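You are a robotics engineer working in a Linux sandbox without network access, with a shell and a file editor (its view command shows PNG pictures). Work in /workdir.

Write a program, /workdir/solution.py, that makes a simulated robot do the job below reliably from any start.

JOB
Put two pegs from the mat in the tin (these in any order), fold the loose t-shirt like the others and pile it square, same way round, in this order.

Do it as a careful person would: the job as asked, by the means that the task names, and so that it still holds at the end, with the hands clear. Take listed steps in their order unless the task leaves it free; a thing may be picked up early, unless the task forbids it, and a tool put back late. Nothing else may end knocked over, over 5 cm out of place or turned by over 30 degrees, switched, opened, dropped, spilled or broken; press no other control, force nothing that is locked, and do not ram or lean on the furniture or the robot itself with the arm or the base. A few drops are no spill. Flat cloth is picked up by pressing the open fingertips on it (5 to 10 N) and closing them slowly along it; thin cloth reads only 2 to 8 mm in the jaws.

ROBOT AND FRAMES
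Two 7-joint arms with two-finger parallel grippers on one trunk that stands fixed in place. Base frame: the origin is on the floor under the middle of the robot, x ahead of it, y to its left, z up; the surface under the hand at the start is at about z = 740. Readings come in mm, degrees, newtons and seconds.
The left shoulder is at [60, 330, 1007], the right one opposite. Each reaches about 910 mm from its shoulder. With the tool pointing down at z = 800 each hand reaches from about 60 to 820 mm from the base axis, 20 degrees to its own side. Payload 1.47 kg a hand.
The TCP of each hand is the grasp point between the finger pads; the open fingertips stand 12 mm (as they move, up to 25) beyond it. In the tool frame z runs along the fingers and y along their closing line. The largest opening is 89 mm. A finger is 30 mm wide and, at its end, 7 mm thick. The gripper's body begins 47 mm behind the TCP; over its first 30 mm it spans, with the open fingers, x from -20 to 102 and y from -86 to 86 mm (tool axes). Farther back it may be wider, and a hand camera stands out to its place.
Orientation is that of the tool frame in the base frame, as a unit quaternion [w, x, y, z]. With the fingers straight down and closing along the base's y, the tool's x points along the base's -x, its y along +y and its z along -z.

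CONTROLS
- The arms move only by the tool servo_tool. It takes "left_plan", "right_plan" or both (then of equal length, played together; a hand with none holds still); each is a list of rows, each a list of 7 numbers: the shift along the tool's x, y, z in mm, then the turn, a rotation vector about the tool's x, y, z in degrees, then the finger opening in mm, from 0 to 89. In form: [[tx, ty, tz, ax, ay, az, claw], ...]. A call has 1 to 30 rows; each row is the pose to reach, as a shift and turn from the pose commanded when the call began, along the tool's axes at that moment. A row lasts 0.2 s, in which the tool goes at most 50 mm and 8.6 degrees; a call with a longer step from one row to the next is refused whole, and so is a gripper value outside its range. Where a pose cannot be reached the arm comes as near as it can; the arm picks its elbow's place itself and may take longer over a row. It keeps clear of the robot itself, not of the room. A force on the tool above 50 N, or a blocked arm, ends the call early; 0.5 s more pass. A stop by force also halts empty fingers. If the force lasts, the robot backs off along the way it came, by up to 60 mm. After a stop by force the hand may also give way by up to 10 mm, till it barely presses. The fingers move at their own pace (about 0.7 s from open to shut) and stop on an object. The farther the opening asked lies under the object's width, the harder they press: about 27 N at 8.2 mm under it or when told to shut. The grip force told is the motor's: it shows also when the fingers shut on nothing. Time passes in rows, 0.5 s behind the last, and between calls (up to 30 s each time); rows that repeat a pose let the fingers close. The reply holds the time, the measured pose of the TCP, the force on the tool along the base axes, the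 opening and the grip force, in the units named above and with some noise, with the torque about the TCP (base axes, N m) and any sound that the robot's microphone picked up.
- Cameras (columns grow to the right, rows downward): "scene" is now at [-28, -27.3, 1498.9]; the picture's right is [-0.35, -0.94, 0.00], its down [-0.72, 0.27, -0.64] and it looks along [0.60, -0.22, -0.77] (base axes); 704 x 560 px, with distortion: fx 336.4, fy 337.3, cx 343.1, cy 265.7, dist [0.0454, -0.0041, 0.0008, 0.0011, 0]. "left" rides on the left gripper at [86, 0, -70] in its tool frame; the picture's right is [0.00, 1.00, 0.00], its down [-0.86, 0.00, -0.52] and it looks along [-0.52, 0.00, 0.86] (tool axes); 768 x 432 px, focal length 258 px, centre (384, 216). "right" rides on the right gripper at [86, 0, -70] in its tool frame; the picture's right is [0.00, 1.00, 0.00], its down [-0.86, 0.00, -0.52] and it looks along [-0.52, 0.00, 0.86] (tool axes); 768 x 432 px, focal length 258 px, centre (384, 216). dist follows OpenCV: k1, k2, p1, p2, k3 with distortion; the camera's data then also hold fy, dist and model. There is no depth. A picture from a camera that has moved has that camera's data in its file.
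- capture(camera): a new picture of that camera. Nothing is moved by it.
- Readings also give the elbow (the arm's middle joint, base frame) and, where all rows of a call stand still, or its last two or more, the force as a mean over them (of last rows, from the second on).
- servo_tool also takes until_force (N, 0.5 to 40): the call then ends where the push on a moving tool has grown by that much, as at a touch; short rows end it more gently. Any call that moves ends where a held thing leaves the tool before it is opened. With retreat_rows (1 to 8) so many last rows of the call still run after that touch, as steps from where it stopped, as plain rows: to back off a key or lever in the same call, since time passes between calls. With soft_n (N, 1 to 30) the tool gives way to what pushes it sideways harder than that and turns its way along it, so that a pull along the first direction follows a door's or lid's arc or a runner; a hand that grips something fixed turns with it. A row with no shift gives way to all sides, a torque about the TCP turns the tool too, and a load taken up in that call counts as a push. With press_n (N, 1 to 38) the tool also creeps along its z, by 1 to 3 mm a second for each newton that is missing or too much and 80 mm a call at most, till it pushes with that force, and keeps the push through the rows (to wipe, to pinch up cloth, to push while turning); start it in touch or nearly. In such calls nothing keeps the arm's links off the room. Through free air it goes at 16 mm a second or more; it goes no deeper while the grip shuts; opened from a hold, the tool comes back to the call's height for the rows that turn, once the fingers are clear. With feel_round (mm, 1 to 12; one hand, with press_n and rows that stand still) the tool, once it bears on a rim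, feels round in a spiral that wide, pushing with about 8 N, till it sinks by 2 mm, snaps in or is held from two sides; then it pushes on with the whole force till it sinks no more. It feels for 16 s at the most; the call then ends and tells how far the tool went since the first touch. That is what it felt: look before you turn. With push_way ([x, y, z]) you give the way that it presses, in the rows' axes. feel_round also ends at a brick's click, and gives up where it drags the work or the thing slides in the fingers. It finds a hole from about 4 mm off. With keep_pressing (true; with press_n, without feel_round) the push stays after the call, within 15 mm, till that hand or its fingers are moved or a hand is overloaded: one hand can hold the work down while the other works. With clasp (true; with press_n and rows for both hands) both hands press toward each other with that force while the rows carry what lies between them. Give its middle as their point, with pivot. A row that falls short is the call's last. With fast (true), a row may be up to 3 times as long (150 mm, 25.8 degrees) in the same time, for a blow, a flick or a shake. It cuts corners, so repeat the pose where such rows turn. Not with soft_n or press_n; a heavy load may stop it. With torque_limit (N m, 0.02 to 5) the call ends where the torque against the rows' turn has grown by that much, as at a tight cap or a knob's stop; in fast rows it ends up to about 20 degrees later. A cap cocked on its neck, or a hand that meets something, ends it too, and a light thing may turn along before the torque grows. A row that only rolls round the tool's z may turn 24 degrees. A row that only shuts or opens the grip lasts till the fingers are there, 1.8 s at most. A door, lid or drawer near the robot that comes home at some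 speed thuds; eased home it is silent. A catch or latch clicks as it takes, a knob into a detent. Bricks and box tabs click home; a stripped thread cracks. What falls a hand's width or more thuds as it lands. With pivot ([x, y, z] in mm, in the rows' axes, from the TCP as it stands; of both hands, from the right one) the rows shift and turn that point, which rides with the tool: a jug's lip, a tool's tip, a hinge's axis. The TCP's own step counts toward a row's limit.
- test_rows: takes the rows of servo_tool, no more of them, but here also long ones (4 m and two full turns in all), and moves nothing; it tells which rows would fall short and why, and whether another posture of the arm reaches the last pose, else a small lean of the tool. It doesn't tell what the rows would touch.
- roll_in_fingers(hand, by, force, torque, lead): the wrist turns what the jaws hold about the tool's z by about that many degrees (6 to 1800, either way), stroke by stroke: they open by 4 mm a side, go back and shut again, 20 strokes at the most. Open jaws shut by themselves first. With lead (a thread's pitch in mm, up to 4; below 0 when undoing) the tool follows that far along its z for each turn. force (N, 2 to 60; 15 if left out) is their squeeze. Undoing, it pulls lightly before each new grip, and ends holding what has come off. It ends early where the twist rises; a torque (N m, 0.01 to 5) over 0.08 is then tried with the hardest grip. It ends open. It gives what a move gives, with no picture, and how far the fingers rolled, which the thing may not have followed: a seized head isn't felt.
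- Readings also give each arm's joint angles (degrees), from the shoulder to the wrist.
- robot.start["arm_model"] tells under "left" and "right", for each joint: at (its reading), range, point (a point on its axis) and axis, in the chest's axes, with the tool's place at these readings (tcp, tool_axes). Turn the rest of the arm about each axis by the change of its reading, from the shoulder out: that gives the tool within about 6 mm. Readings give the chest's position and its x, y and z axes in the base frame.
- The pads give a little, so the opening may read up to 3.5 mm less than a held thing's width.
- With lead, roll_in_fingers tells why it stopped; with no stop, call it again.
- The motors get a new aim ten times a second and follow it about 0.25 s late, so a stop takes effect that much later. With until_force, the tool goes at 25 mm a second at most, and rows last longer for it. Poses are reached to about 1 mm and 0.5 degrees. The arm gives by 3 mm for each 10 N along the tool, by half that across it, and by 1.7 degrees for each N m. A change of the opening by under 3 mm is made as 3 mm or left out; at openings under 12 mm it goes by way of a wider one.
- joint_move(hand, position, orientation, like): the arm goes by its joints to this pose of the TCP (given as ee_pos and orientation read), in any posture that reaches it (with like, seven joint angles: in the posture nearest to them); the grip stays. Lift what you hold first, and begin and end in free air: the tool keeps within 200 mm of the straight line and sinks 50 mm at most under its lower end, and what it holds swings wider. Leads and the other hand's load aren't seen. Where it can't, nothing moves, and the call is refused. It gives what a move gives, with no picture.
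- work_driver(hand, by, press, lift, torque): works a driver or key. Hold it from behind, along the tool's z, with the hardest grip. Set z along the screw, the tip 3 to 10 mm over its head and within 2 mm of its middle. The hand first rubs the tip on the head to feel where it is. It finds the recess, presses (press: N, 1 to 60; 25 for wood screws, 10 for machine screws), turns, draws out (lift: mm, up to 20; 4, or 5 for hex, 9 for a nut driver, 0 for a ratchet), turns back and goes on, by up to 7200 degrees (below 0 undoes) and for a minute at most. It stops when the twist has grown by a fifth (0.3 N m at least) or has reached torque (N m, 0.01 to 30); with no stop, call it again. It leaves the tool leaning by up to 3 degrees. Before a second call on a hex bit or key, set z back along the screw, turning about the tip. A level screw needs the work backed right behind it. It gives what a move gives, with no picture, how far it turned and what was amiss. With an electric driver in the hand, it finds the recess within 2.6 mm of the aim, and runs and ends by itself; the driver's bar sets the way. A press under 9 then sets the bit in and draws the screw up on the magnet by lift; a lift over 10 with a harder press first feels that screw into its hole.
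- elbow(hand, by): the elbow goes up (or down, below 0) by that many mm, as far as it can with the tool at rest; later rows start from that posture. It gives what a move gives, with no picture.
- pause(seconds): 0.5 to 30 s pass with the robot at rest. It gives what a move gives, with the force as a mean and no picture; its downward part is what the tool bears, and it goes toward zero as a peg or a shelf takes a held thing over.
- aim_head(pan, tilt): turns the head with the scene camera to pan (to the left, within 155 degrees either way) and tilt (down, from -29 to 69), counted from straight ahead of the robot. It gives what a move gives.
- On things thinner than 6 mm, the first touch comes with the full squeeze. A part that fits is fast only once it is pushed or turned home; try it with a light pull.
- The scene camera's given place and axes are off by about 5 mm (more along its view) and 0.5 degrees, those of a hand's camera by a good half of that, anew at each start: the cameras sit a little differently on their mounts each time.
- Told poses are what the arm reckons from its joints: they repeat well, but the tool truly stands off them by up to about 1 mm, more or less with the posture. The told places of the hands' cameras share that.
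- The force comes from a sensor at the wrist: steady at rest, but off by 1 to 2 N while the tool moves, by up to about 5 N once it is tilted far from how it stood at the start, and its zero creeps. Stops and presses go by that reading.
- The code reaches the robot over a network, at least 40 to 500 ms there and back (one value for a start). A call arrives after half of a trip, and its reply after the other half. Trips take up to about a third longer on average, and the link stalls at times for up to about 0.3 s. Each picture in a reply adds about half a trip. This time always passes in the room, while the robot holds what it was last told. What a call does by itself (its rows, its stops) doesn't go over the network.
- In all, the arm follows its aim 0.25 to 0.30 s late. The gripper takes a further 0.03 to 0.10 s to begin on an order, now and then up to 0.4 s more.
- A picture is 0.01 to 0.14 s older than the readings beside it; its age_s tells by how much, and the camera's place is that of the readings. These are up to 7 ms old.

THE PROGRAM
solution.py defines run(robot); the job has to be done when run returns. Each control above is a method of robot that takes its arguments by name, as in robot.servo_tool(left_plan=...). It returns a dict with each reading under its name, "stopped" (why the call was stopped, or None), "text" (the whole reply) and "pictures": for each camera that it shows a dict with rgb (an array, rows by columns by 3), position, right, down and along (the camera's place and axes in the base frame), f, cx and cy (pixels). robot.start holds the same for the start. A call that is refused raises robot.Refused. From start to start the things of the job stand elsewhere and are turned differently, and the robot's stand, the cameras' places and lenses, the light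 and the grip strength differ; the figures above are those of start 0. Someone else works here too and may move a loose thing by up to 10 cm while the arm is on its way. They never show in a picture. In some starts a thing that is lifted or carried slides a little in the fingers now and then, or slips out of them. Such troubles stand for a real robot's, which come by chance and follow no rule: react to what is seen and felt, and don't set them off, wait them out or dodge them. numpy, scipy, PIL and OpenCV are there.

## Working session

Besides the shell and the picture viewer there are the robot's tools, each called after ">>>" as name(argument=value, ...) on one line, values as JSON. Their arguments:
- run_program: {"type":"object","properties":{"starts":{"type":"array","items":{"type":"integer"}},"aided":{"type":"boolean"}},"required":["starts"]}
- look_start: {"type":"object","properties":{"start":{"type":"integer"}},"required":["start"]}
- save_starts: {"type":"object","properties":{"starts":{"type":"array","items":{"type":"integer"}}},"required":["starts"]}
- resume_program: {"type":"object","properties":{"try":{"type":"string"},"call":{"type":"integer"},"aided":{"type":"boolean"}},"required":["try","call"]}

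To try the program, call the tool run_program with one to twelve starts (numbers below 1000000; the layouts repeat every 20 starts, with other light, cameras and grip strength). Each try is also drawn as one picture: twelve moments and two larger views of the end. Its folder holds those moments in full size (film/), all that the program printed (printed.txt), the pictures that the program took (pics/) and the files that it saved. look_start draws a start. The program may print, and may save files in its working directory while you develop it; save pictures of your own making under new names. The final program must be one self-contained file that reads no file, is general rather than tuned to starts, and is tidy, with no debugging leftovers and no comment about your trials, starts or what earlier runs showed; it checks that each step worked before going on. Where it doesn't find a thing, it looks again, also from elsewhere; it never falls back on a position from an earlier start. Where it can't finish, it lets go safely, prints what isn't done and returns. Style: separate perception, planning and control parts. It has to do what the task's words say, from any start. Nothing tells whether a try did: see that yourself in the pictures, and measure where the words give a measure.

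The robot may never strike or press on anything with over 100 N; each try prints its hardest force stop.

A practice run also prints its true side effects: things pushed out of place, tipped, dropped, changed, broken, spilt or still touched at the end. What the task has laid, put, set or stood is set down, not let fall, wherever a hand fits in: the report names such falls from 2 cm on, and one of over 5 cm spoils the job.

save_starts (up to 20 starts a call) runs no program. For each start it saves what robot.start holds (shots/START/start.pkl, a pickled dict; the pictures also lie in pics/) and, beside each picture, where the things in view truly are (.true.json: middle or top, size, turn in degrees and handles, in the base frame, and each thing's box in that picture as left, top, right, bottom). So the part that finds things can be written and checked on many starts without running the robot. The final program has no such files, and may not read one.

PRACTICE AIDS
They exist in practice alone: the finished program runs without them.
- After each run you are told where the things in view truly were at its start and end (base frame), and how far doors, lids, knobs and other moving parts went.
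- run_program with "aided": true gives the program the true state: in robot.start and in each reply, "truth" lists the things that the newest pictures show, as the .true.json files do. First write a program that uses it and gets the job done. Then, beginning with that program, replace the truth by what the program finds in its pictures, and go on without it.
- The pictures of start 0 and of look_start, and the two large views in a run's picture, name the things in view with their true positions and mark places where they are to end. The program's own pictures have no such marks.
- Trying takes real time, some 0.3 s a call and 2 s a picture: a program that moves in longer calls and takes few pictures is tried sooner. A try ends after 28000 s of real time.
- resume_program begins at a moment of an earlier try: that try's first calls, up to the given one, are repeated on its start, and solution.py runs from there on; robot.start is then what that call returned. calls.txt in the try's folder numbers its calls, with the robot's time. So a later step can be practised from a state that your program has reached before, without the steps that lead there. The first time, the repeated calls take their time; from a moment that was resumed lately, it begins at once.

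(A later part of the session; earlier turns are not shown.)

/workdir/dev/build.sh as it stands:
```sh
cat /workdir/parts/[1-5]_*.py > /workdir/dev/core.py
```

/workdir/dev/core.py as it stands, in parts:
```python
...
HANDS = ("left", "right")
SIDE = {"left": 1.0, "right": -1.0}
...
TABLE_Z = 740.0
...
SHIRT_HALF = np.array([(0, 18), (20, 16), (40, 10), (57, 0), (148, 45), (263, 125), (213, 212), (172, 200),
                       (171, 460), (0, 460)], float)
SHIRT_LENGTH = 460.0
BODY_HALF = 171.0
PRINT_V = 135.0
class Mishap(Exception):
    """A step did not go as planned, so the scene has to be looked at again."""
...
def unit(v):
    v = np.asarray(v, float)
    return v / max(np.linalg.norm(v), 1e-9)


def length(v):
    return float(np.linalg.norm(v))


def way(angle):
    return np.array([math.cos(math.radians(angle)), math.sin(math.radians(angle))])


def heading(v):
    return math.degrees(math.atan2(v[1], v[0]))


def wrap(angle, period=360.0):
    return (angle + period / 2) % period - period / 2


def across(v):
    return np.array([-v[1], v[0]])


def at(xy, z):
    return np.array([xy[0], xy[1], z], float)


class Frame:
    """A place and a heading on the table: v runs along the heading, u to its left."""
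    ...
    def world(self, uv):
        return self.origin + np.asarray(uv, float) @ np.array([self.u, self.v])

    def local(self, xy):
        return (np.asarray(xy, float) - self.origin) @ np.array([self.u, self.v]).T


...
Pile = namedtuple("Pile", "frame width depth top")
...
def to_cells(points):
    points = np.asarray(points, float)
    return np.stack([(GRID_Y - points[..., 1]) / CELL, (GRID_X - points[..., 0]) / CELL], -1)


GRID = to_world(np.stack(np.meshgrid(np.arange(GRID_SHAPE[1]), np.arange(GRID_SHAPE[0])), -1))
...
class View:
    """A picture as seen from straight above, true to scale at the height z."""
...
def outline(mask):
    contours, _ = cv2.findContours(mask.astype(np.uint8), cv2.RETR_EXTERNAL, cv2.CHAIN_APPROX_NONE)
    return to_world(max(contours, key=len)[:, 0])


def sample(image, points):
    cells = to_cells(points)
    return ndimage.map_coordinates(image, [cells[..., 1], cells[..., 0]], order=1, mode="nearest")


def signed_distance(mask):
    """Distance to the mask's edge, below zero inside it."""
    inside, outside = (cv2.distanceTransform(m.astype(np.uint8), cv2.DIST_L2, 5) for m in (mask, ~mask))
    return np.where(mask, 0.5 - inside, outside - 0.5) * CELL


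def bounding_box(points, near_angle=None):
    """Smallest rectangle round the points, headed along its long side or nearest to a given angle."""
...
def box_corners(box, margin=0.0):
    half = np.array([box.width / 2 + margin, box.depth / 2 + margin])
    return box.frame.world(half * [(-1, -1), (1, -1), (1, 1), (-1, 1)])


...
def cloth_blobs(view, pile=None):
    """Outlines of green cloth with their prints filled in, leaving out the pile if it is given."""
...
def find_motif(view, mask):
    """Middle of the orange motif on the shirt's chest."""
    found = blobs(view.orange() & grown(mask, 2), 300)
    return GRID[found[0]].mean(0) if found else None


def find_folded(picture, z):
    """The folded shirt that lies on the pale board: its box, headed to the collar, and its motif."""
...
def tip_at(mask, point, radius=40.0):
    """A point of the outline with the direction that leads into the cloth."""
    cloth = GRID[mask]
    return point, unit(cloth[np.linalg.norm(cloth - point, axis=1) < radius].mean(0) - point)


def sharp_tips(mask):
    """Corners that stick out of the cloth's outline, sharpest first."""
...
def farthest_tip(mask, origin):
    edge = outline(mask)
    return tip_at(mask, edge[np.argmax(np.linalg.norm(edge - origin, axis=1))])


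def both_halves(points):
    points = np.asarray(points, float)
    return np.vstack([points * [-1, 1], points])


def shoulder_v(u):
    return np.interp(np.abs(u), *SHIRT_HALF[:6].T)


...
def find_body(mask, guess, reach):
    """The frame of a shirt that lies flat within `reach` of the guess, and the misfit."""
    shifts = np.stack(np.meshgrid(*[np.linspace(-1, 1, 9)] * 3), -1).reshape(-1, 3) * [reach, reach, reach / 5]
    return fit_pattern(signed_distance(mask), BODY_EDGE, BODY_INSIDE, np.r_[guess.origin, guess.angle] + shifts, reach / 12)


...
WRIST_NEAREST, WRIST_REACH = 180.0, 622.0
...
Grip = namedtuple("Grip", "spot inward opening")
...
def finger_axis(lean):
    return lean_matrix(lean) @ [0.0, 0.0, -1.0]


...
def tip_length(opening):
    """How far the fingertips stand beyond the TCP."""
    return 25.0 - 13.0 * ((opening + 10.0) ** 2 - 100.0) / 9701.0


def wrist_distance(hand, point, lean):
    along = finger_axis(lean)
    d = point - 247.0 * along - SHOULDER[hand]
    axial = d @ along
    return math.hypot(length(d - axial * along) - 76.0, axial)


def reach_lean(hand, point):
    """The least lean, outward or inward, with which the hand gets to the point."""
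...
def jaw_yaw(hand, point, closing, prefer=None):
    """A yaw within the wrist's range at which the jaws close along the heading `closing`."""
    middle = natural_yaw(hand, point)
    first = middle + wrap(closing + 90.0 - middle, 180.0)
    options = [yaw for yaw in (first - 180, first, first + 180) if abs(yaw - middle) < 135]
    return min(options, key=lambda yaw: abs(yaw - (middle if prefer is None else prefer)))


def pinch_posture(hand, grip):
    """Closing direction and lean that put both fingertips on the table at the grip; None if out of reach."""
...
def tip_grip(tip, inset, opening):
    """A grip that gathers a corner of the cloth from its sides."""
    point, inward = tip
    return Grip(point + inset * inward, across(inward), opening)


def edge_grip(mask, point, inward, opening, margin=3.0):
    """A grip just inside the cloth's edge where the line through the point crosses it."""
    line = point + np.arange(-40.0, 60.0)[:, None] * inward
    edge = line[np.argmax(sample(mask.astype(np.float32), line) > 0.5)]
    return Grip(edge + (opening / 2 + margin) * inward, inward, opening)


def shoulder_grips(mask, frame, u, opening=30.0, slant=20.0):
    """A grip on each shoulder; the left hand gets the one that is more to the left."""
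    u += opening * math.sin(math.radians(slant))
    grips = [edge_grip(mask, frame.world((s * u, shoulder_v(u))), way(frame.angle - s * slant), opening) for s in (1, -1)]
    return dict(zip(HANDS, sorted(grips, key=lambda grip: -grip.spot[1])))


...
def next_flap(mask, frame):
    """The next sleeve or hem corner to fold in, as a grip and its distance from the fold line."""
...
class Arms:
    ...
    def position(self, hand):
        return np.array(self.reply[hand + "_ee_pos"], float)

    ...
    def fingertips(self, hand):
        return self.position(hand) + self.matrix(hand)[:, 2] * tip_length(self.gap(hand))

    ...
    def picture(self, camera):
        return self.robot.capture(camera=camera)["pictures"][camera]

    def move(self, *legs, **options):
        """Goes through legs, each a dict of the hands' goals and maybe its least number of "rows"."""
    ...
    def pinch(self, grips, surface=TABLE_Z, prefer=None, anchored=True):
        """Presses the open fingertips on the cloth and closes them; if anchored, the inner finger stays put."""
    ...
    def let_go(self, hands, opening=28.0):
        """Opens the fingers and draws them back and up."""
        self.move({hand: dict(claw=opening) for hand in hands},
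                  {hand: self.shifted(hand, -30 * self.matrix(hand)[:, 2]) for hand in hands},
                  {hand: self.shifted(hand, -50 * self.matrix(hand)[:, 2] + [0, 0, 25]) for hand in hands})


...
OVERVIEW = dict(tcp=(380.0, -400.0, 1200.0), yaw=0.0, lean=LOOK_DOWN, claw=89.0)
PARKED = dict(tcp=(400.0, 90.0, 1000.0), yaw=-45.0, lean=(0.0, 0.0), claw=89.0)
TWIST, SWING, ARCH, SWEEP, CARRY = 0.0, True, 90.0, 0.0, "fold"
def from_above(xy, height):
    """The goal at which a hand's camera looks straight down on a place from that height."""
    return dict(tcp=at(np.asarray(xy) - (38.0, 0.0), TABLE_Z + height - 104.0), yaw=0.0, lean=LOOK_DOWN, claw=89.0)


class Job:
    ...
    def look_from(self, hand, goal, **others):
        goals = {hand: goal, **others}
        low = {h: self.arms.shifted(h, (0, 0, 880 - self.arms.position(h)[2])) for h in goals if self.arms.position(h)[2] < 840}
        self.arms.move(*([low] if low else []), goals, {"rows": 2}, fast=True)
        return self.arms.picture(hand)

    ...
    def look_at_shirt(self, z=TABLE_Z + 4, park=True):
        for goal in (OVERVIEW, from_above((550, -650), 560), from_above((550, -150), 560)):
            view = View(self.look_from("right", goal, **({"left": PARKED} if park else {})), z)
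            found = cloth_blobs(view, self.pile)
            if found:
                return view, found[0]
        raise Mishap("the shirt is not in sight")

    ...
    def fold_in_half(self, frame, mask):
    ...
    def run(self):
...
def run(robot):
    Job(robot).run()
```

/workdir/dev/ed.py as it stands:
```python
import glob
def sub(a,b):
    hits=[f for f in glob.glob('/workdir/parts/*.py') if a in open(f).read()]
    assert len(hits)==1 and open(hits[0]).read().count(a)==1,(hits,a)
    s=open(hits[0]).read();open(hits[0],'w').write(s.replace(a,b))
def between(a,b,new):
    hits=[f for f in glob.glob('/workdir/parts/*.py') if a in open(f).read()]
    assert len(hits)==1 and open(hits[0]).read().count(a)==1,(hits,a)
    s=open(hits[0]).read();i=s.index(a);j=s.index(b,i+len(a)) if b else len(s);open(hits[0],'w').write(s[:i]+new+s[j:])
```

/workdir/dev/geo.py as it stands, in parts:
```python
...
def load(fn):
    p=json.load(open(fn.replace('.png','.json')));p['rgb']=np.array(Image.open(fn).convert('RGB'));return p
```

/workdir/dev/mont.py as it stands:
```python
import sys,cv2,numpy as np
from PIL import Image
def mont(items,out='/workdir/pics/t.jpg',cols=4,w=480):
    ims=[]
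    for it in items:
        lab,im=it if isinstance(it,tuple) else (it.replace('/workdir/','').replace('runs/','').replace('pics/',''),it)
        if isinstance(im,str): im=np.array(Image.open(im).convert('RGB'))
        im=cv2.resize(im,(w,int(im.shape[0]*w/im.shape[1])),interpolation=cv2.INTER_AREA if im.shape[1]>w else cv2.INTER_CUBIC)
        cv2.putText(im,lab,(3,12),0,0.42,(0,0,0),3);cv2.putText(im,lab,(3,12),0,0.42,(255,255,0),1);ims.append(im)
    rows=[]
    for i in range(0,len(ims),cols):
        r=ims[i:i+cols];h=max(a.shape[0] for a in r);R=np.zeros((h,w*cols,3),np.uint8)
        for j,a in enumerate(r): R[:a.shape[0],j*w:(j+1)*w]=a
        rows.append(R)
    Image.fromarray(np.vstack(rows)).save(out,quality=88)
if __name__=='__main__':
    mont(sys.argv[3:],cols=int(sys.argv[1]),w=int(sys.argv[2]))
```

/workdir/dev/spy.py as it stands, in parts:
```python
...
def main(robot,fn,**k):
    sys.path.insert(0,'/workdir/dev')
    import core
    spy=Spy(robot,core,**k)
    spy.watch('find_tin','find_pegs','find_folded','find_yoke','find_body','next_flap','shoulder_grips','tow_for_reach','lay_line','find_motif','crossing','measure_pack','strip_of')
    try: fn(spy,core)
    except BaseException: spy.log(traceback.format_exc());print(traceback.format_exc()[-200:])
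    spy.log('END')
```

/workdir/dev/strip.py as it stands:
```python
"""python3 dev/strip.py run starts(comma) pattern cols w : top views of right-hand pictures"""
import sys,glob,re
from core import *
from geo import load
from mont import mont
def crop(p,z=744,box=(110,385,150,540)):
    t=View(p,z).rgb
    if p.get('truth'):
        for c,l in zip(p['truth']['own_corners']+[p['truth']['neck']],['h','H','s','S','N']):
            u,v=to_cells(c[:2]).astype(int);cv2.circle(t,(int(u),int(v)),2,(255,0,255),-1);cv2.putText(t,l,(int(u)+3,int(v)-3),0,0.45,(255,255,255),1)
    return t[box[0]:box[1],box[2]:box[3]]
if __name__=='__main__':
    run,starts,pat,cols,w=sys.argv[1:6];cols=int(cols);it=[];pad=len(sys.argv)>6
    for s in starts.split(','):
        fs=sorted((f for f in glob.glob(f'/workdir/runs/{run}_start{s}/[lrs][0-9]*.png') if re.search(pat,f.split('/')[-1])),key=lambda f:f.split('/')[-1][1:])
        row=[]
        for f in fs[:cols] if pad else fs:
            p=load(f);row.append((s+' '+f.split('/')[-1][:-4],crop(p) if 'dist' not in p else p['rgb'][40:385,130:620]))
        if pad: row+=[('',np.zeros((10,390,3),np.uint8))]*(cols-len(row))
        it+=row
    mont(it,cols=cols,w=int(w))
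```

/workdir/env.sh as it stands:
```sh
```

```bash
cd /workdir; . ./env.sh; cp -r parts tmp/parts_007; cat > tmp/e1.py <<'E'
from ed import sub, between
between('YOKE_EDGE = both_halves', None, '''def along_edge(corners, count):
    return np.vstack([np.linspace(a, b, count) for a, b in zip(corners, corners[1:])])


def sleeve_pattern(side):
    edge = along_edge([(205, 85), (263, 125), (213, 212), (185, 204)], 6)
    return Pattern(*(np.array(points, float) * (side, 1) for points in (SHIRT_HALF[5:7], edge, [(200, 150), (170, 120)])))


YOKE = Pattern(both_halves(SHIRT_HALF[3:4]),
               both_halves([(u, shoulder_v(u)) for u in (5, 15, 25, 35, 45, 56, 62, 75, 90, 105, 120, 135, 150)]),
               both_halves([(30, 60), (100, 70), (30, 130), (110, 130)]))
HEM = Pattern(both_halves(SHIRT_HALF[8:9]), both_halves(along_edge([(171, 360), (171, 460), (10, 460)], 8)),
              both_halves([(50, 420), (130, 420), (50, 330), (130, 330)]))
BODY = Pattern(HEM.marks, np.vstack([YOKE.edge[np.abs(YOKE.edge[:, 0]) < 100], HEM.edge, both_halves([(171, 260), (171, 310)])]),
               both_halves([(60, v) for v in (80, 180, 280, 380)]))
SLEEVES = {side: sleeve_pattern(side) for side in (1, -1)}


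def misfit(distance, pattern, poses):
    """Mean gap between a pattern and the cloth's outline; a pose is the place of the pattern's middle and its angle."""
    turn = np.radians(poses[:, 2:])

    def gaps(points):
        u, v = (points - pattern.edge.mean(0)).T
        x, y = poses[:, :1] + v * np.cos(turn) - u * np.sin(turn), poses[:, 1:2] + v * np.sin(turn) + u * np.cos(turn)
        return sample(distance, np.stack([x, y], -1))

    return np.minimum(np.abs(gaps(pattern.edge)), 12).mean(1) + np.clip(gaps(pattern.inside), 0, 20).mean(1)


def fit_pattern(mask, pattern, frames, reach=4.0):
    """The shirt's frame, near one of those given, in which the pattern fits the outline best, and the misfit."""
    distance, middle = signed_distance(mask), pattern.edge.mean(0)
    guesses = np.array([[*frame.world(middle), frame.angle] for frame in frames])
    steps = np.stack(np.meshgrid(*[np.arange(-2, 3)] * 3), -1).reshape(-1, 3) * [1, 1, 0.3]
    fits = []
    for pose in guesses[np.argsort(misfit(distance, pattern, guesses))[:8]]:
        for size in (reach, reach, reach / 2, reach / 4, reach / 8):
            poses = pose + steps * size
            errors = misfit(distance, pattern, poses)
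            pose = poses[np.argmin(errors)]
        fits.append((errors.min(), tuple(pose)))
    error, (x, y, angle) = min(fits)
    return Fit(Frame(Frame((x, y), angle).world(-middle), wrap(angle)), error)


def find_part(mask, pattern):
    """Tries the pattern's two marks on all pairs of points of the outline that are as far apart."""
    edge = outline(mask)[::2]
    first, second = pattern.marks
    pairs = np.argwhere(np.abs(np.linalg.norm(edge[None] - edge[:, None], axis=2) - length(second - first)) < 2.5)
    angles = [heading(edge[b] - edge[a]) - heading((second - first)[::-1]) for a, b in pairs]
    frames = [Frame(Frame(edge[a], angle).world(-first), angle) for (a, _), angle in zip(pairs, angles)]
    return fit_pattern(mask, pattern, frames) if frames else Fit(None, math.inf)


def is_face_up(view, mask, frame):
    motif = find_motif(view, mask)
    return motif is not None and length(frame.local(motif) - (0, PRINT_V)) < 45


''')
sub('''Pile = namedtuple("Pile", "frame width depth top")
''','''Pile = namedtuple("Pile", "frame width depth top")
Pattern = namedtuple("Pattern", "marks edge inside")
Fit = namedtuple("Fit", "frame error")
''')
sub('''SHOULDER_U = 105.0
COLLAR_U = 88.0
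''','')
between('def shoulder_grips(','def next_flap(','''def sleeve_grip(mask, frame, side):
    """A grip on a sleeve's lower corner, from which the other sleeve hangs lowest, or else on its outermost part."""
    flat = fit_pattern(mask, SLEEVES[side], [frame])
    if flat.error < 2.5:
        frame = flat.frame
        return tip_grip((frame.world((side * 213, 212)), -0.37 * side * frame.u - 0.93 * frame.v), 22, 34)
    edge = outline(mask)
    u, v = frame.local(edge).T
    return tip_grip(tip_at(mask, edge[np.argmax(side * u - 2 * np.maximum(np.abs(v - 145) - 75, 0))]), 17, 34)


def sleeve_grips(view, mask):
    """Grips with which the shirt, laid toward the robot, comes to lie face down; maybe the right hand's alone."""
    yoke = find_part(mask, YOKE)
    if yoke.error < 3.2:
        side = 1 if is_face_up(view, mask, yoke.frame) else -1
        grips = {hand: sleeve_grip(mask, yoke.frame, -SIDE[hand] * side) for hand in HANDS}
        if grips["left"].spot[1] > grips["right"].spot[1] + 150 and pinch_posture("left", grips["left"]):
            return grips
        return {"right": grips["right"]}
    fits = {side: find_part(mask, pattern) for side, pattern in SLEEVES.items()}
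    side = min(fits, key=lambda side: fits[side].error)
    return {"right": sleeve_grip(mask, fits[side].frame, side)} if fits[side].error < 2.2 else None


def hem_grips(frame, inset=(0.0, 0.0)):
    """A grip on each end of the hem, closing along the corner's diagonal."""
    corners = {hand: (SIDE[hand] * (BODY_HALF - 17 - inset[0]), SHIRT_LENGTH - 17 - inset[1]) for hand in HANDS}
    return {hand: Grip(frame.world(corners[hand]), unit(-SIDE[hand] * frame.u - frame.v), 28.0) for hand in HANDS}


def lay_line(tin, pile, half_span):
    """The y along which the shirt is laid, clear of the tin and with the right hand clear of the pile."""
    from_tin = box_corners(tin)[:, 1].min() - 215 if tin is not None else -360.0
    return float(max(min(from_tin, -325.0), box_corners(pile)[:, 1].max() + half_span + 45))


def left_reach(y, z, lean):
    """The largest x at which the left hand's fingertips get to this y and z with that much lean."""
    for x in range(760, 500, -5):
        tips = np.array([x, y, z])
        outward = lean * way(natural_yaw("left", tips))
        if wrist_distance("left", tips - finger_axis(outward) * tip_length(0), outward) <= WRIST_REACH:
            break
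    return float(x)


''')
sub('''        path = []
        for leg in legs:''','''        holding = [hand for hand in HANDS if self.holds(hand)]
        path = []
        for leg in legs:''')
sub('''            stopped = self.reply["stopped"]
''','''            stopped = self.reply["stopped"]
            if any(self.claw[hand] == 0 and not self.holds(hand) for hand in holding):
                raise Mishap("something slipped out of the fingers")
''')
sub('''TWIST, SWING, ARCH, SWEEP, CARRY = 0.0, True, 90.0, 0.0, "fold"
''','''HEM_LAY, FLAP_LEAN, HALF, ARCH, CARRY = "lift", 35.0, "one", 90.0, (44.0, 2.0, 0.0, 55.0)
''')
sub('''class Job:
''','''def abreast(x, line, z, span, rows=1):
    """The leg that brings the fingertips of both hands to either side of the line y."""
    return {**{hand: dict(tips=np.array([x, line + SIDE[hand] * span / 2, z])) for hand in HANDS}, "rows": rows}


class Job:
''')
between('''    def look_at_shirt(''','''    # ---- folding''','''    def look_at_shirt(self, z=TABLE_Z + 4):
        for goal in (OVERVIEW, from_above((550, -650), 560), from_above((550, -150), 560)):
            view = View(self.look_from("right", goal, left=PARKED), z)
            found = cloth_blobs(view, self.pile)
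            if found:
                return view, found[0]
        raise Mishap("the shirt is not in sight")

    # ---- spreading

    def spread(self):
        """Gets the shirt to lie flat and face down with its collar toward the robot."""
        by_hem = False
        for _ in range(10):
            try:
                view, mask = self.look_at_shirt()
                hem = find_part(mask, HEM)
                square = hem.error < 3.5 and hem.frame.v[0] > 0.8
                if square and hem.frame.local(GRID[mask])[:, 1].min() < 50 and find_motif(view, mask) is None:
                    return fit_pattern(mask, BODY, [hem.frame]).frame, mask
                by_hem = square and not by_hem and pinch_posture("left", hem_grips(hem.frame)["left"]) is not None
                if by_hem:
                    self.lay_by_hem(hem_grips(hem.frame))
                    continue
                grips = sleeve_grips(view, mask) or {"right": self.first_grip(mask)}
                self.arms.pinch(grips, anchored=False)
                if "left" not in grips:
                    self.take_lowest_corner()
                self.lay_stretched()
            except Mishap as mishap:
                print("Spreading the shirt again:", mishap)
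                by_hem = False
                self.put_cloth_down()
        return None

    def first_grip(self, mask):
        return tip_grip(sharp_tips(mask)[0], 14, 30)

    def take_lowest_corner(self):
        """Lets the shirt hang from the right hand, lays its lowest corner on the table and takes that with the left."""
        arms = self.arms
        arms.move({"right": dict(tips=arms.fingertips("right") + (0, 0, 140))},
                  {"right": dict(tcp=(420, -250, 1312), yaw=jaw_yaw("right", (420, -250), 0, arms.yaw("right")))})
        arms.move({"right": dict(tcp=(440, -250, 1280)), "rows": 2},
                  {"right": dict(tcp=(470, -540, 1005)), "left": dict(tcp=(430, -160, 960), yaw=-60, lean=25 * way(-60), claw=89)})
        found = [blob & (GRID[..., 1] > -470) for blob in cloth_blobs(View(arms.picture("left"), TABLE_Z + 4), self.pile)]
        if not found or not found[0].any():
            raise Mishap("the hanging end did not come to lie on the table")
        arms.pinch({"left": tip_grip(farthest_tip(found[0], arms.position("right")[:2]), 17, 34)}, anchored=False)

    def lay_stretched(self):
        """Lifts the shirt with both hands, draws it taut between them and lays it toward the robot."""
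        arms = self.arms
        span = min(arms.span(), 420.0)
        line = lay_line(self.tin, self.pile, 260)
        arms.move({hand: dict(tips=at(arms.fingertips(hand), max(arms.fingertips(hand)[2], 920))) for hand in HANDS},
                  abreast(480, line, 1130, span))
        arms.move(abreast(480, line, 1130, 580, 16), until_force=2)
        span = arms.span() - 15
        line = lay_line(self.tin, self.pile, span / 2)
        arms.move(abreast(480, line, 1130, span), abreast(660, line, 1110, span, 6), abreast(630, line, 1000, span, 3),
                  abreast(395, line, 790, span), abreast(330, line, 758, span, 2))
        arms.let_go(HANDS)

    def lay_by_hem(self, grips):
        """Lifts the shirt by both ends of its hem and lays it away from the robot."""
        arms = self.arms
        arms.pinch(grips)
        span = arms.span() + 4
        line = lay_line(self.tin, self.pile, 225)
        far = left_reach(line + span / 2, TABLE_Z + 28, 45)
        rise = {hand: dict(tips=arms.fingertips(hand) + (-50, 0, 110)) for hand in HANDS}

        def to(x, z, rows=1):
            return abreast(x, line, z, span, rows)

        if HEM_LAY == "peel":
            arms.move(rise, to(400, 1020), to(270, 1085), to(235, 1085), {"rows": 2})
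            arms.move(to(300, 1030, 2), to(far - 150, 850, 9), to(far, TABLE_Z + 28, 7))
        elif HEM_LAY == "edge":
            arms.move(rise, to(400, 1150), to(300, 1235), to(235, 1235), {"rows": 2})
            arms.move(to(235, 1090), to(300, 1030, 2), to(far - 150, 850, 9), to(far, TABLE_Z + 28, 7))
        else:
            arms.move(rise, to(400, 1150), to(300, 1235), {"rows": 3})
            arms.move(to(320, 1190, 2), to(far - 90, 830, 14), to(far, TABLE_Z + 28, 5))
        arms.let_go(HANDS)

    def put_cloth_down(self):
        """Lowers whatever cloth is still held onto the free middle of the table and opens the hands."""
        arms = self.arms
        keeper = next((hand for hand in reversed(HANDS) if arms.holds(hand)), None)
        for hand in HANDS:
            if hand != keeper:
                arms.move({hand: dict(claw=40)}, {hand: dict(tcp=at(arms.position(hand), max(arms.position(hand)[2], 860)))})
                arms.move({hand: PARKED if hand == "left" else from_above((500, -620), 460)}, fast=True)
        if keeper:
            arms.move({keeper: dict(tips=at(arms.fingertips(keeper), 1000))}, {keeper: dict(tips=np.array([450, -340, 1260]))},
                      {keeper: dict(tips=np.array([490, -330, TABLE_Z + 80]))})
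            arms.let_go([keeper])

''')
sub('''    def holds(self, hand):''','''    def span(self):
        return length(self.fingertips("left") - self.fingertips("right"))

    def holds(self, hand):''')
sub('''over(0.5, 12 + 0.7 * reach, 10), over(0.85, 18 + 0.3 * reach, 25), over(1.0, 20, 35))''',
    '''over(0.5, 12 + 0.7 * reach, 0.3 * FLAP_LEAN),
                  over(0.85, 18 + 0.3 * reach, 0.7 * FLAP_LEAN), over(1.0, 20, FLAP_LEAN))''')
sub('''frame, _ = find_body(mask, frame, 16)''','''frame = fit_pattern(mask, BODY, [frame], 1.5).frame''')
between('''    def fold_in_half(''','''    def run(self):''','''    def fold_in_half(self, frame, mask):
        """Brings the hem over to the shoulders, so that the pack lies face down with its fold away."""
        arms = self.arms
        u, v = frame.local(GRID[mask]).T
        hem = np.percentile(v[np.abs(u) < 40], 99.5)
        grips = {hand: Grip(frame.world((SIDE[hand] * 80, hem - 22)), unit(-SIDE[hand] * frame.u - frame.v), 28.0) for hand in HANDS}
        if HALF == "one" or pinch_posture("left", grips["left"]) is None:
            grips = {"right": edge_grip(mask, frame.world((0, hem)), -frame.v, 30.0)}
        arms.pinch(grips, prefer={"right": -90.0} if len(grips) == 1 else None)
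        held = {hand: frame.local(arms.fingertips(hand)[:2]) for hand in grips}
        start = np.mean([place[1] for place in held.values()])
        end = 25 + hem - start

        def to(v, z, rows, lean=0.0):
            places = {hand: at(frame.world((held[hand][0], v)), TABLE_Z + z) for hand in grips}
            return {**{hand: dict(tips=place, lean=reach_lean(hand, place + (0, 0, 25)) + lean * frame.v)
                       for hand, place in places.items()}, "rows": rows}

        arms.move(to(start - ARCH * 0.8, ARCH, 4), to((start + end) / 2, ARCH + 10, 4), to(end + ARCH * 0.7, ARCH, 4, 15), to(end, 26, 3, 35))
        arms.let_go(list(grips), 24)
        return frame

    def carry(self, frame):
        """Takes the pack by its fold and lays it on the pile, which turns it face up."""
        arms = self.arms
        opening, margin, hang_lean, end_lean = CARRY
        _, mask = self.look_at_shirt(TABLE_Z + 12)
        pack = bounding_box(GRID[mask], frame.angle)
        grip = edge_grip(mask, pack.frame.world((0, pack.depth / 2)), -pack.frame.v, opening, margin)
        arms.pinch({"right": grip}, surface=TABLE_Z + 12, prefer={"right": -90.0})
        held = pack.frame.local(arms.fingertips("right")[:2])
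        rest = held[1] + pack.depth / 2
        top, pile = self.pile.top, self.pile.frame
        yaw = arms.yaw("right") + wrap(pile.angle - pack.frame.angle)

        def over(place, v, z, rows, lean, **goal):
            tips = at(place.world((held[0], v)), z)
            return {"right": dict(tips=tips, lean=forward_lean(tips, place.v, lean), **goal), "rows": rows}

        far = self.pile.depth / 2
        arms.move(over(pack.frame, held[1] - 0.3 * rest, TABLE_Z + 0.6 * rest, 5, 0.5 * hang_lean))
        arms.move(over(pack.frame, held[1] - 0.6 * rest, top + rest + 45, 5, hang_lean))
        arms.move(over(pile, far + 15, top + rest + 35, 14, hang_lean, yaw=yaw), {"rows": 2})
        arms.move(over(pile, far - 15, top + rest - 20, 2, hang_lean), over(pile, far - 0.6 * rest, top + 0.45 * rest, 5, end_lean))
        arms.move(over(pile, far - rest, top + 16, 5, end_lean))
        arms.let_go(["right"], 40)
        self.look_from("right", from_above(pile.origin - (40, 0), 420))

''')
sub('''def natural_yaw(''','''def forward_lean(tips, forward, least):
    """A lean of at least so much along `forward`, with as little sideways as lets the right hand get there."""
    leans = [ahead * forward + aside * across(forward) for aside in range(0, -46, -3) for ahead in np.arange(least, max(least, 60) + 1, 3)]
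    return next((lean for lean in leans if wrist_distance("right", tips - finger_axis(lean) * tip_length(0), lean) <= WRIST_REACH),
                reach_lean("right", tips))


def natural_yaw(''')
E
python3 tmp/e1.py && sh dev/build.sh && sed -i "s/'find_yoke','find_body',/'find_part','sleeve_grips','left_reach','is_face_up',/" dev/spy.py && cat > tmp/t1.py <<'E'
import glob,time
from core import *
from geo import load
from mont import mont
from strip import crop
it=[]
for s in range(12):
    p=load(glob.glob(f'/workdir/runs/007_start{s}/r009*.png')[0]);pile=Pile(*find_folded(p,785)[0],789)
    for f in sorted(glob.glob(f'/workdir/runs/007_start{s}/r*_spread.png')):
        p=load(f);v=View(p,744);b=cloth_blobs(v,pile)
        if not b: continue
        m=b[0];e=[find_part(m,P).error for P in (HEM,YOKE,SLEEVES[1],SLEEVES[-1])];g=sleeve_grips(v,m)
        im=crop(p).copy()
        for h,x in (g or {}).items():
            a,b=[tuple((to_cells(x.spot+k*x.inward*x.opening/2)-(150,110)).astype(int).tolist()) for k in(1,-1)];cv2.line(im,a,b,(255,0,0) if h=='right' else (0,120,255),4)
        it.append((f'{s}:{f[-14:-11]} '+' '.join(f'{x:.1f}' for x in e),im))
print(len(it));mont(it,cols=8,w=245)
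E
time python3 tmp/t1.py
```

```text
72
real	0m33.633s
user	0m32.370s
sys	0m1.772s
```

View /workdir/pics/t.jpg

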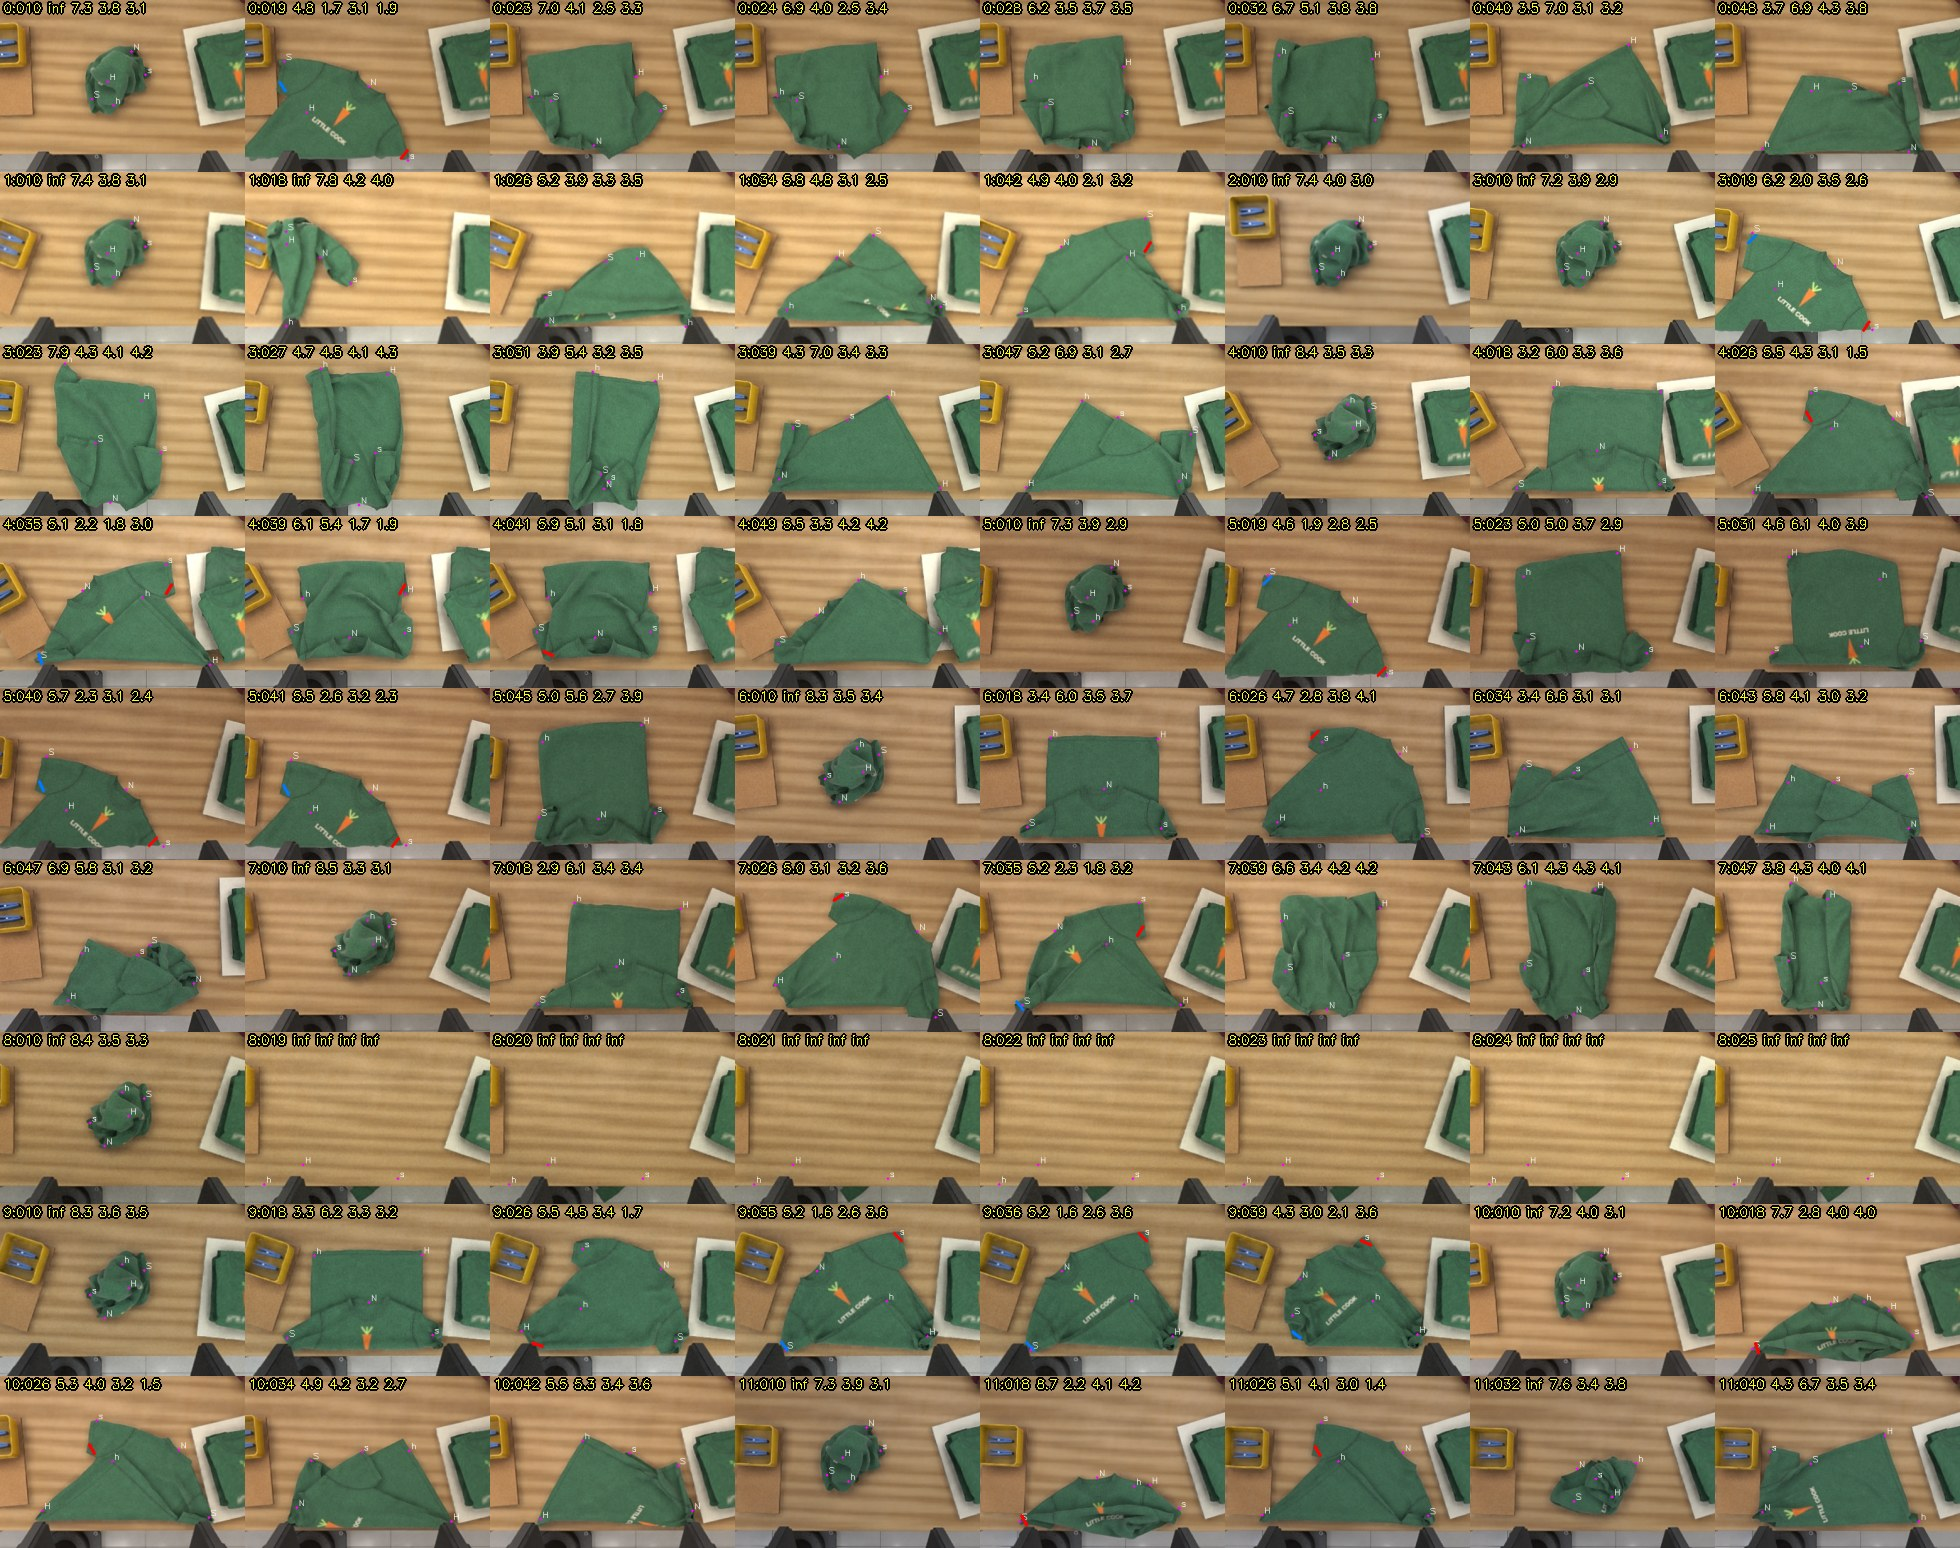

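```bash
cd /workdir; . ./env.sh; cat > tmp/t2.py <<'E'
import glob,time
from core import *
from geo import load
from mont import mont
def get(s,n):
    p=load(glob.glob(f'/workdir/runs/007_start{s}/r009*.png')[0]);pile=Pile(*find_folded(p,785)[0],789)
    p=load(glob.glob(f'/workdir/runs/007_start{s}/r{n:03d}*.png')[0]);v=View(p,744);return v,cloth_blobs(v,pile)[0]
it=[]
for P,L in((HEM,[(4,18),(6,18),(7,18),(9,18)]),(YOKE,[(0,19),(3,19),(5,19),(5,40),(9,35),(7,35),(4,35)]),(YOKE,[(4,26),(6,26),(7,26),(10,26),(11,26),(1,42),(9,26)])):
    im=np.full((760,900,3),255,np.uint8)
    px=lambda q:np.round(np.asarray(q)*1.5+(450,40)).astype(np.int32)
    for k,(s,n) in enumerate(L):
        v,m=get(s,n);f=find_part(m,P);q=f.frame.local(outline(m))
        if P is HEM: print([ (q[(abs(q[:,1]-y)<3)][:,0].min().round(),q[(abs(q[:,1]-y)<3)][:,0].max().round()) for y in(300,360,420,445)],[q[abs(q[:,0]-x)<3][:,1].max().round() for x in(-150,-100,-50,0,50,100,150)])
        cv2.polylines(im,[px(q)],True,[(255,0,0),(0,160,0),(0,0,255),(200,0,200),(0,170,170),(200,130,0),(120,120,120)][k],1,cv2.LINE_AA)
    for q in both_halves(SHIRT_HALF): cv2.circle(im,tuple(px(q).tolist()),3,(0,0,0),-1)
    it.append(('',im))
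mont(it,cols=3,w=660)
E
python3 tmp/t2.py
```

```text
[(np.float64(-173.0), np.float64(185.0)), (np.float64(-175.0), np.float64(182.0)), (np.float64(-170.0), np.float64(174.0)), (np.float64(-169.0), np.float64(179.0))] [np.float64(461.0), np.float64(459.0), np.float64(457.0), np.float64(461.0), np.float64(460.0), np.float64(462.0), np.float64(458.0)]
[(np.float64(-179.0), np.float64(179.0)), (np.float64(-179.0), np.float64(177.0)), (np.float64(-178.0), np.float64(174.0)), (np.float64(-172.0), np.float64(174.0))] [np.float64(457.0), np.float64(461.0), np.float64(460.0), np.float64(460.0), np.float64(462.0), np.float64(459.0), np.float64(455.0)]
[(np.float64(-177.0), np.float64(176.0)), (np.float64(-175.0), np.float64(178.0)), (np.float64(-173.0), np.float64(174.0)), (np.float64(-171.0), np.float64(172.0))] [np.float64(459.0), np.float64(456.0), np.float64(460.0), np.float64(462.0), np.float64(461.0), np.float64(458.0), np.float64(462.0)]
[(np.float64(-170.0), np.float64(184.0)), (np.float64(-170.0), np.float64(184.0)), (np.float64(-170.0), np.float64(182.0)), (np.float64(-170.0), np.float64(180.0))] [np.float64(457.0), np.float64(459.0), np.float64(459.0), np.float64(461.0), np.float64(461.0), np.float64(459.0), np.float64(455.0)]
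```

View /workdir/pics/t.jpg

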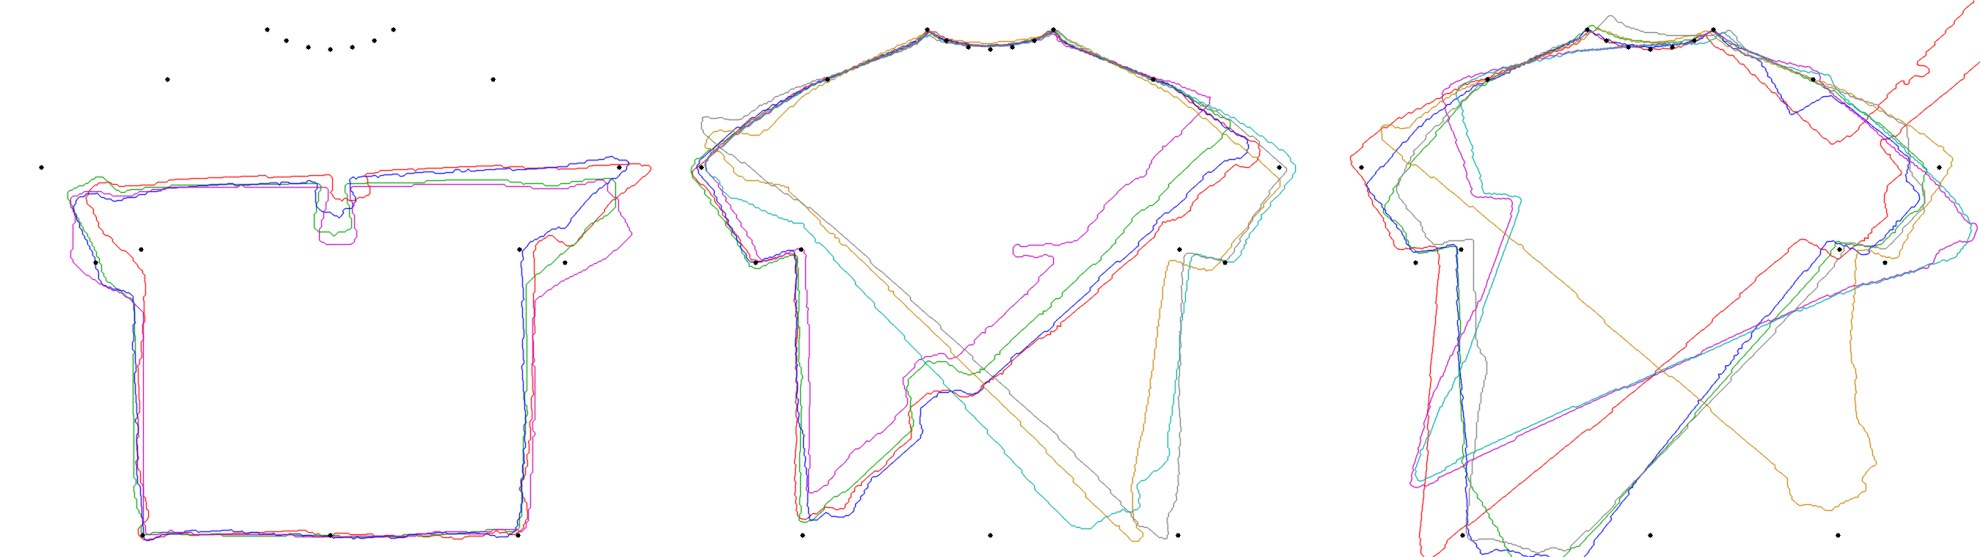

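```bash
cd /workdir; . ./env.sh; cat > tmp/e2.py <<'E'
from ed import sub, between
between('SHIRT_HALF = ','PRINT_V','''SHIRT_HALF = np.array([(0, 17), (20, 15), (40, 9), (57, 0), (148, 43), (270, 127), (216, 214), (177, 204),
                       (175, 460), (0, 460)], float)
SHIRT_LENGTH = 460.0
BODY_HALF = 175.0
''')
between('def sleeve_pattern(side):','def misfit(','''def flank_pattern(side):
    """A sleeve and the side seam below it."""
    edge = np.vstack([along_edge([(205, 82), *SHIRT_HALF[5:8]], 5), along_edge([(177, 220), (175, 390)], 12)])
    marks, inside = [SHIRT_HALF[7], (175, 380)], [(200, 150), (150, 120), (140, 260), (155, 340)]
    return Pattern(*(np.array(points, float) * (side, 1) for points in (marks, edge, inside)))


HEM = Pattern(both_halves(SHIRT_HALF[8:9]), both_halves(along_edge([(177, 320), SHIRT_HALF[8], (10, 460)], 8)),
              both_halves([(50, 420), (130, 420), (50, 330), (130, 330)]))
BODY = Pattern(HEM.marks, np.vstack([both_halves(along_edge([*SHIRT_HALF[1:4], (100, 20)], 3)), HEM.edge]),
               both_halves([(60, v) for v in (80, 180, 280, 380)]))
FLANKS = {side: flank_pattern(side) for side in (1, -1)}


''')
between('def shoulder_v(u):','def along_edge','')
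between('def sleeve_grip(mask','def hem_grips(','''def sleeve_grip(mask, frame, side, flat):
    """A grip on a flat sleeve's lower corner, from which the other sleeve hangs lowest, or on a rumpled one's end."""
    if flat:
        return tip_grip((frame.world(SHIRT_HALF[6] * (side, 1)), -0.37 * side * frame.u - 0.93 * frame.v), 24, 34)
    edge = outline(mask)
    u, v = frame.local(edge).T
    return tip_grip(tip_at(mask, edge[np.argmax(side * u - 2 * np.maximum(np.abs(v - 145) - 75, 0))]), 17, 34)


def sleeve_grips(view, mask):
    """Grips with which the shirt, laid toward the robot, comes to lie face down; maybe the right hand's alone."""
    fits = {side: find_part(mask, pattern) for side, pattern in FLANKS.items()}
    seen = min(fits, key=lambda side: fits[side].error)
    frame, error = fits[seen]
    if error > 7.5:
        return None
    if error > 4.0 or sample(signed_distance(mask), frame.world((-170 * seen, 100))) > 0:
        return {"right": sleeve_grip(mask, frame, seen, error < 4.0)}
    wearers_left = 1 if is_face_up(view, mask, frame) else -1
    sides = {"right": wearers_left, "left": -wearers_left}
    grips = {hand: sleeve_grip(mask, frame, side, side == seen) for hand, side in sides.items()}
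    if grips["left"].spot[1] > grips["right"].spot[1] + 150 and pinch_posture("left", grips["left"]):
        return grips
    return {"right": grips["right"]}


''')
E
python3 tmp/e2.py && sh dev/build.sh && sed -i "s/(HEM,YOKE,SLEEVES\[1\],SLEEVES\[-1\])/(HEM,FLANKS[1],FLANKS[-1])/; s/if not b: continue/if not b or s in(2,8) or (f[-14:-11]=='010' and s not in(0,4)): continue/" tmp/t1.py; python3 tmp/t1.py
```

```text
Traceback (most recent call last):
  File "/workdir/tmp/t1.py", line 12, in <module>
    m=b[0];e=[find_part(m,P).error for P in (HEM,FLANKS[1],FLANKS[-1])];g=sleeve_grips(v,m)
                                                                          ~~~~~~~~~~~~^^^^^
  File "/workdir/dev/core.py", line 450, in sleeve_grips
    if error > 4.0 or sample(signed_distance(mask), frame.world((-170 * seen, 100))) > 0:
                      ~~~~~~^^^^^^^^^^^^^^^^^^^^^^^^^^^^^^^^^^^^^^^^^^^^^^^^^^^^^^^^
  File "/workdir/dev/core.py", line 180, in sample
    return ndimage.map_coordinates(image, [cells[..., 1], cells[..., 0]], order=1, mode="nearest")
           ~~~~~~~~~~~~~~~~~~~~~~~^^^^^^^^^^^^^^^^^^^^^^^^^^^^^^^^^^^^^^^^^^^^^^^^^^^^^^^^^^^^^^^^
RuntimeError: input and output rank must be > 0
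```

View /workdir/pics/t.jpg

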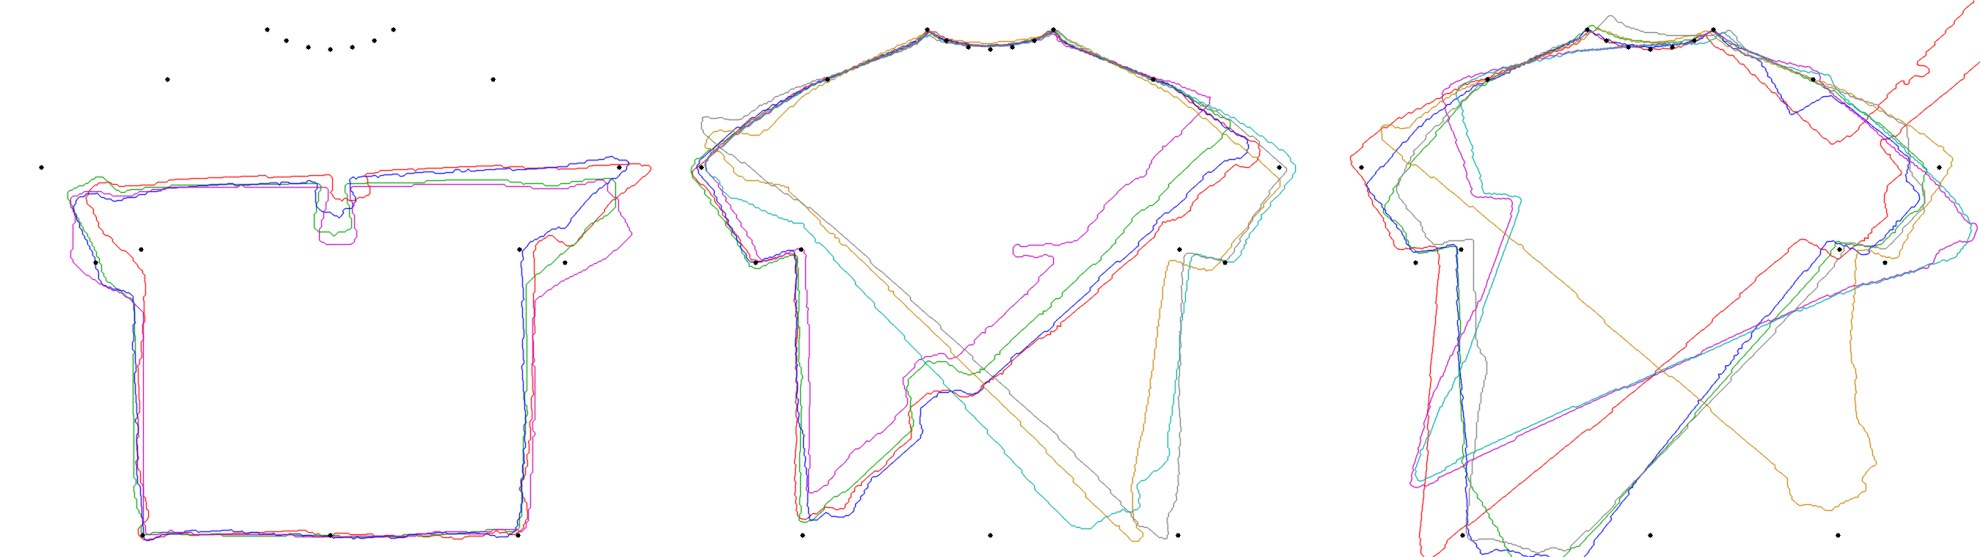

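```bash
cd /workdir; . ./env.sh; python3 - <<'E'
from ed import sub
sub('frame.world((-170 * seen, 100))) > 0','frame.world([(-170 * seen, 100)]))[0] > 0')
E
sh dev/build.sh; python3 tmp/t1.py
```

```text
55
```

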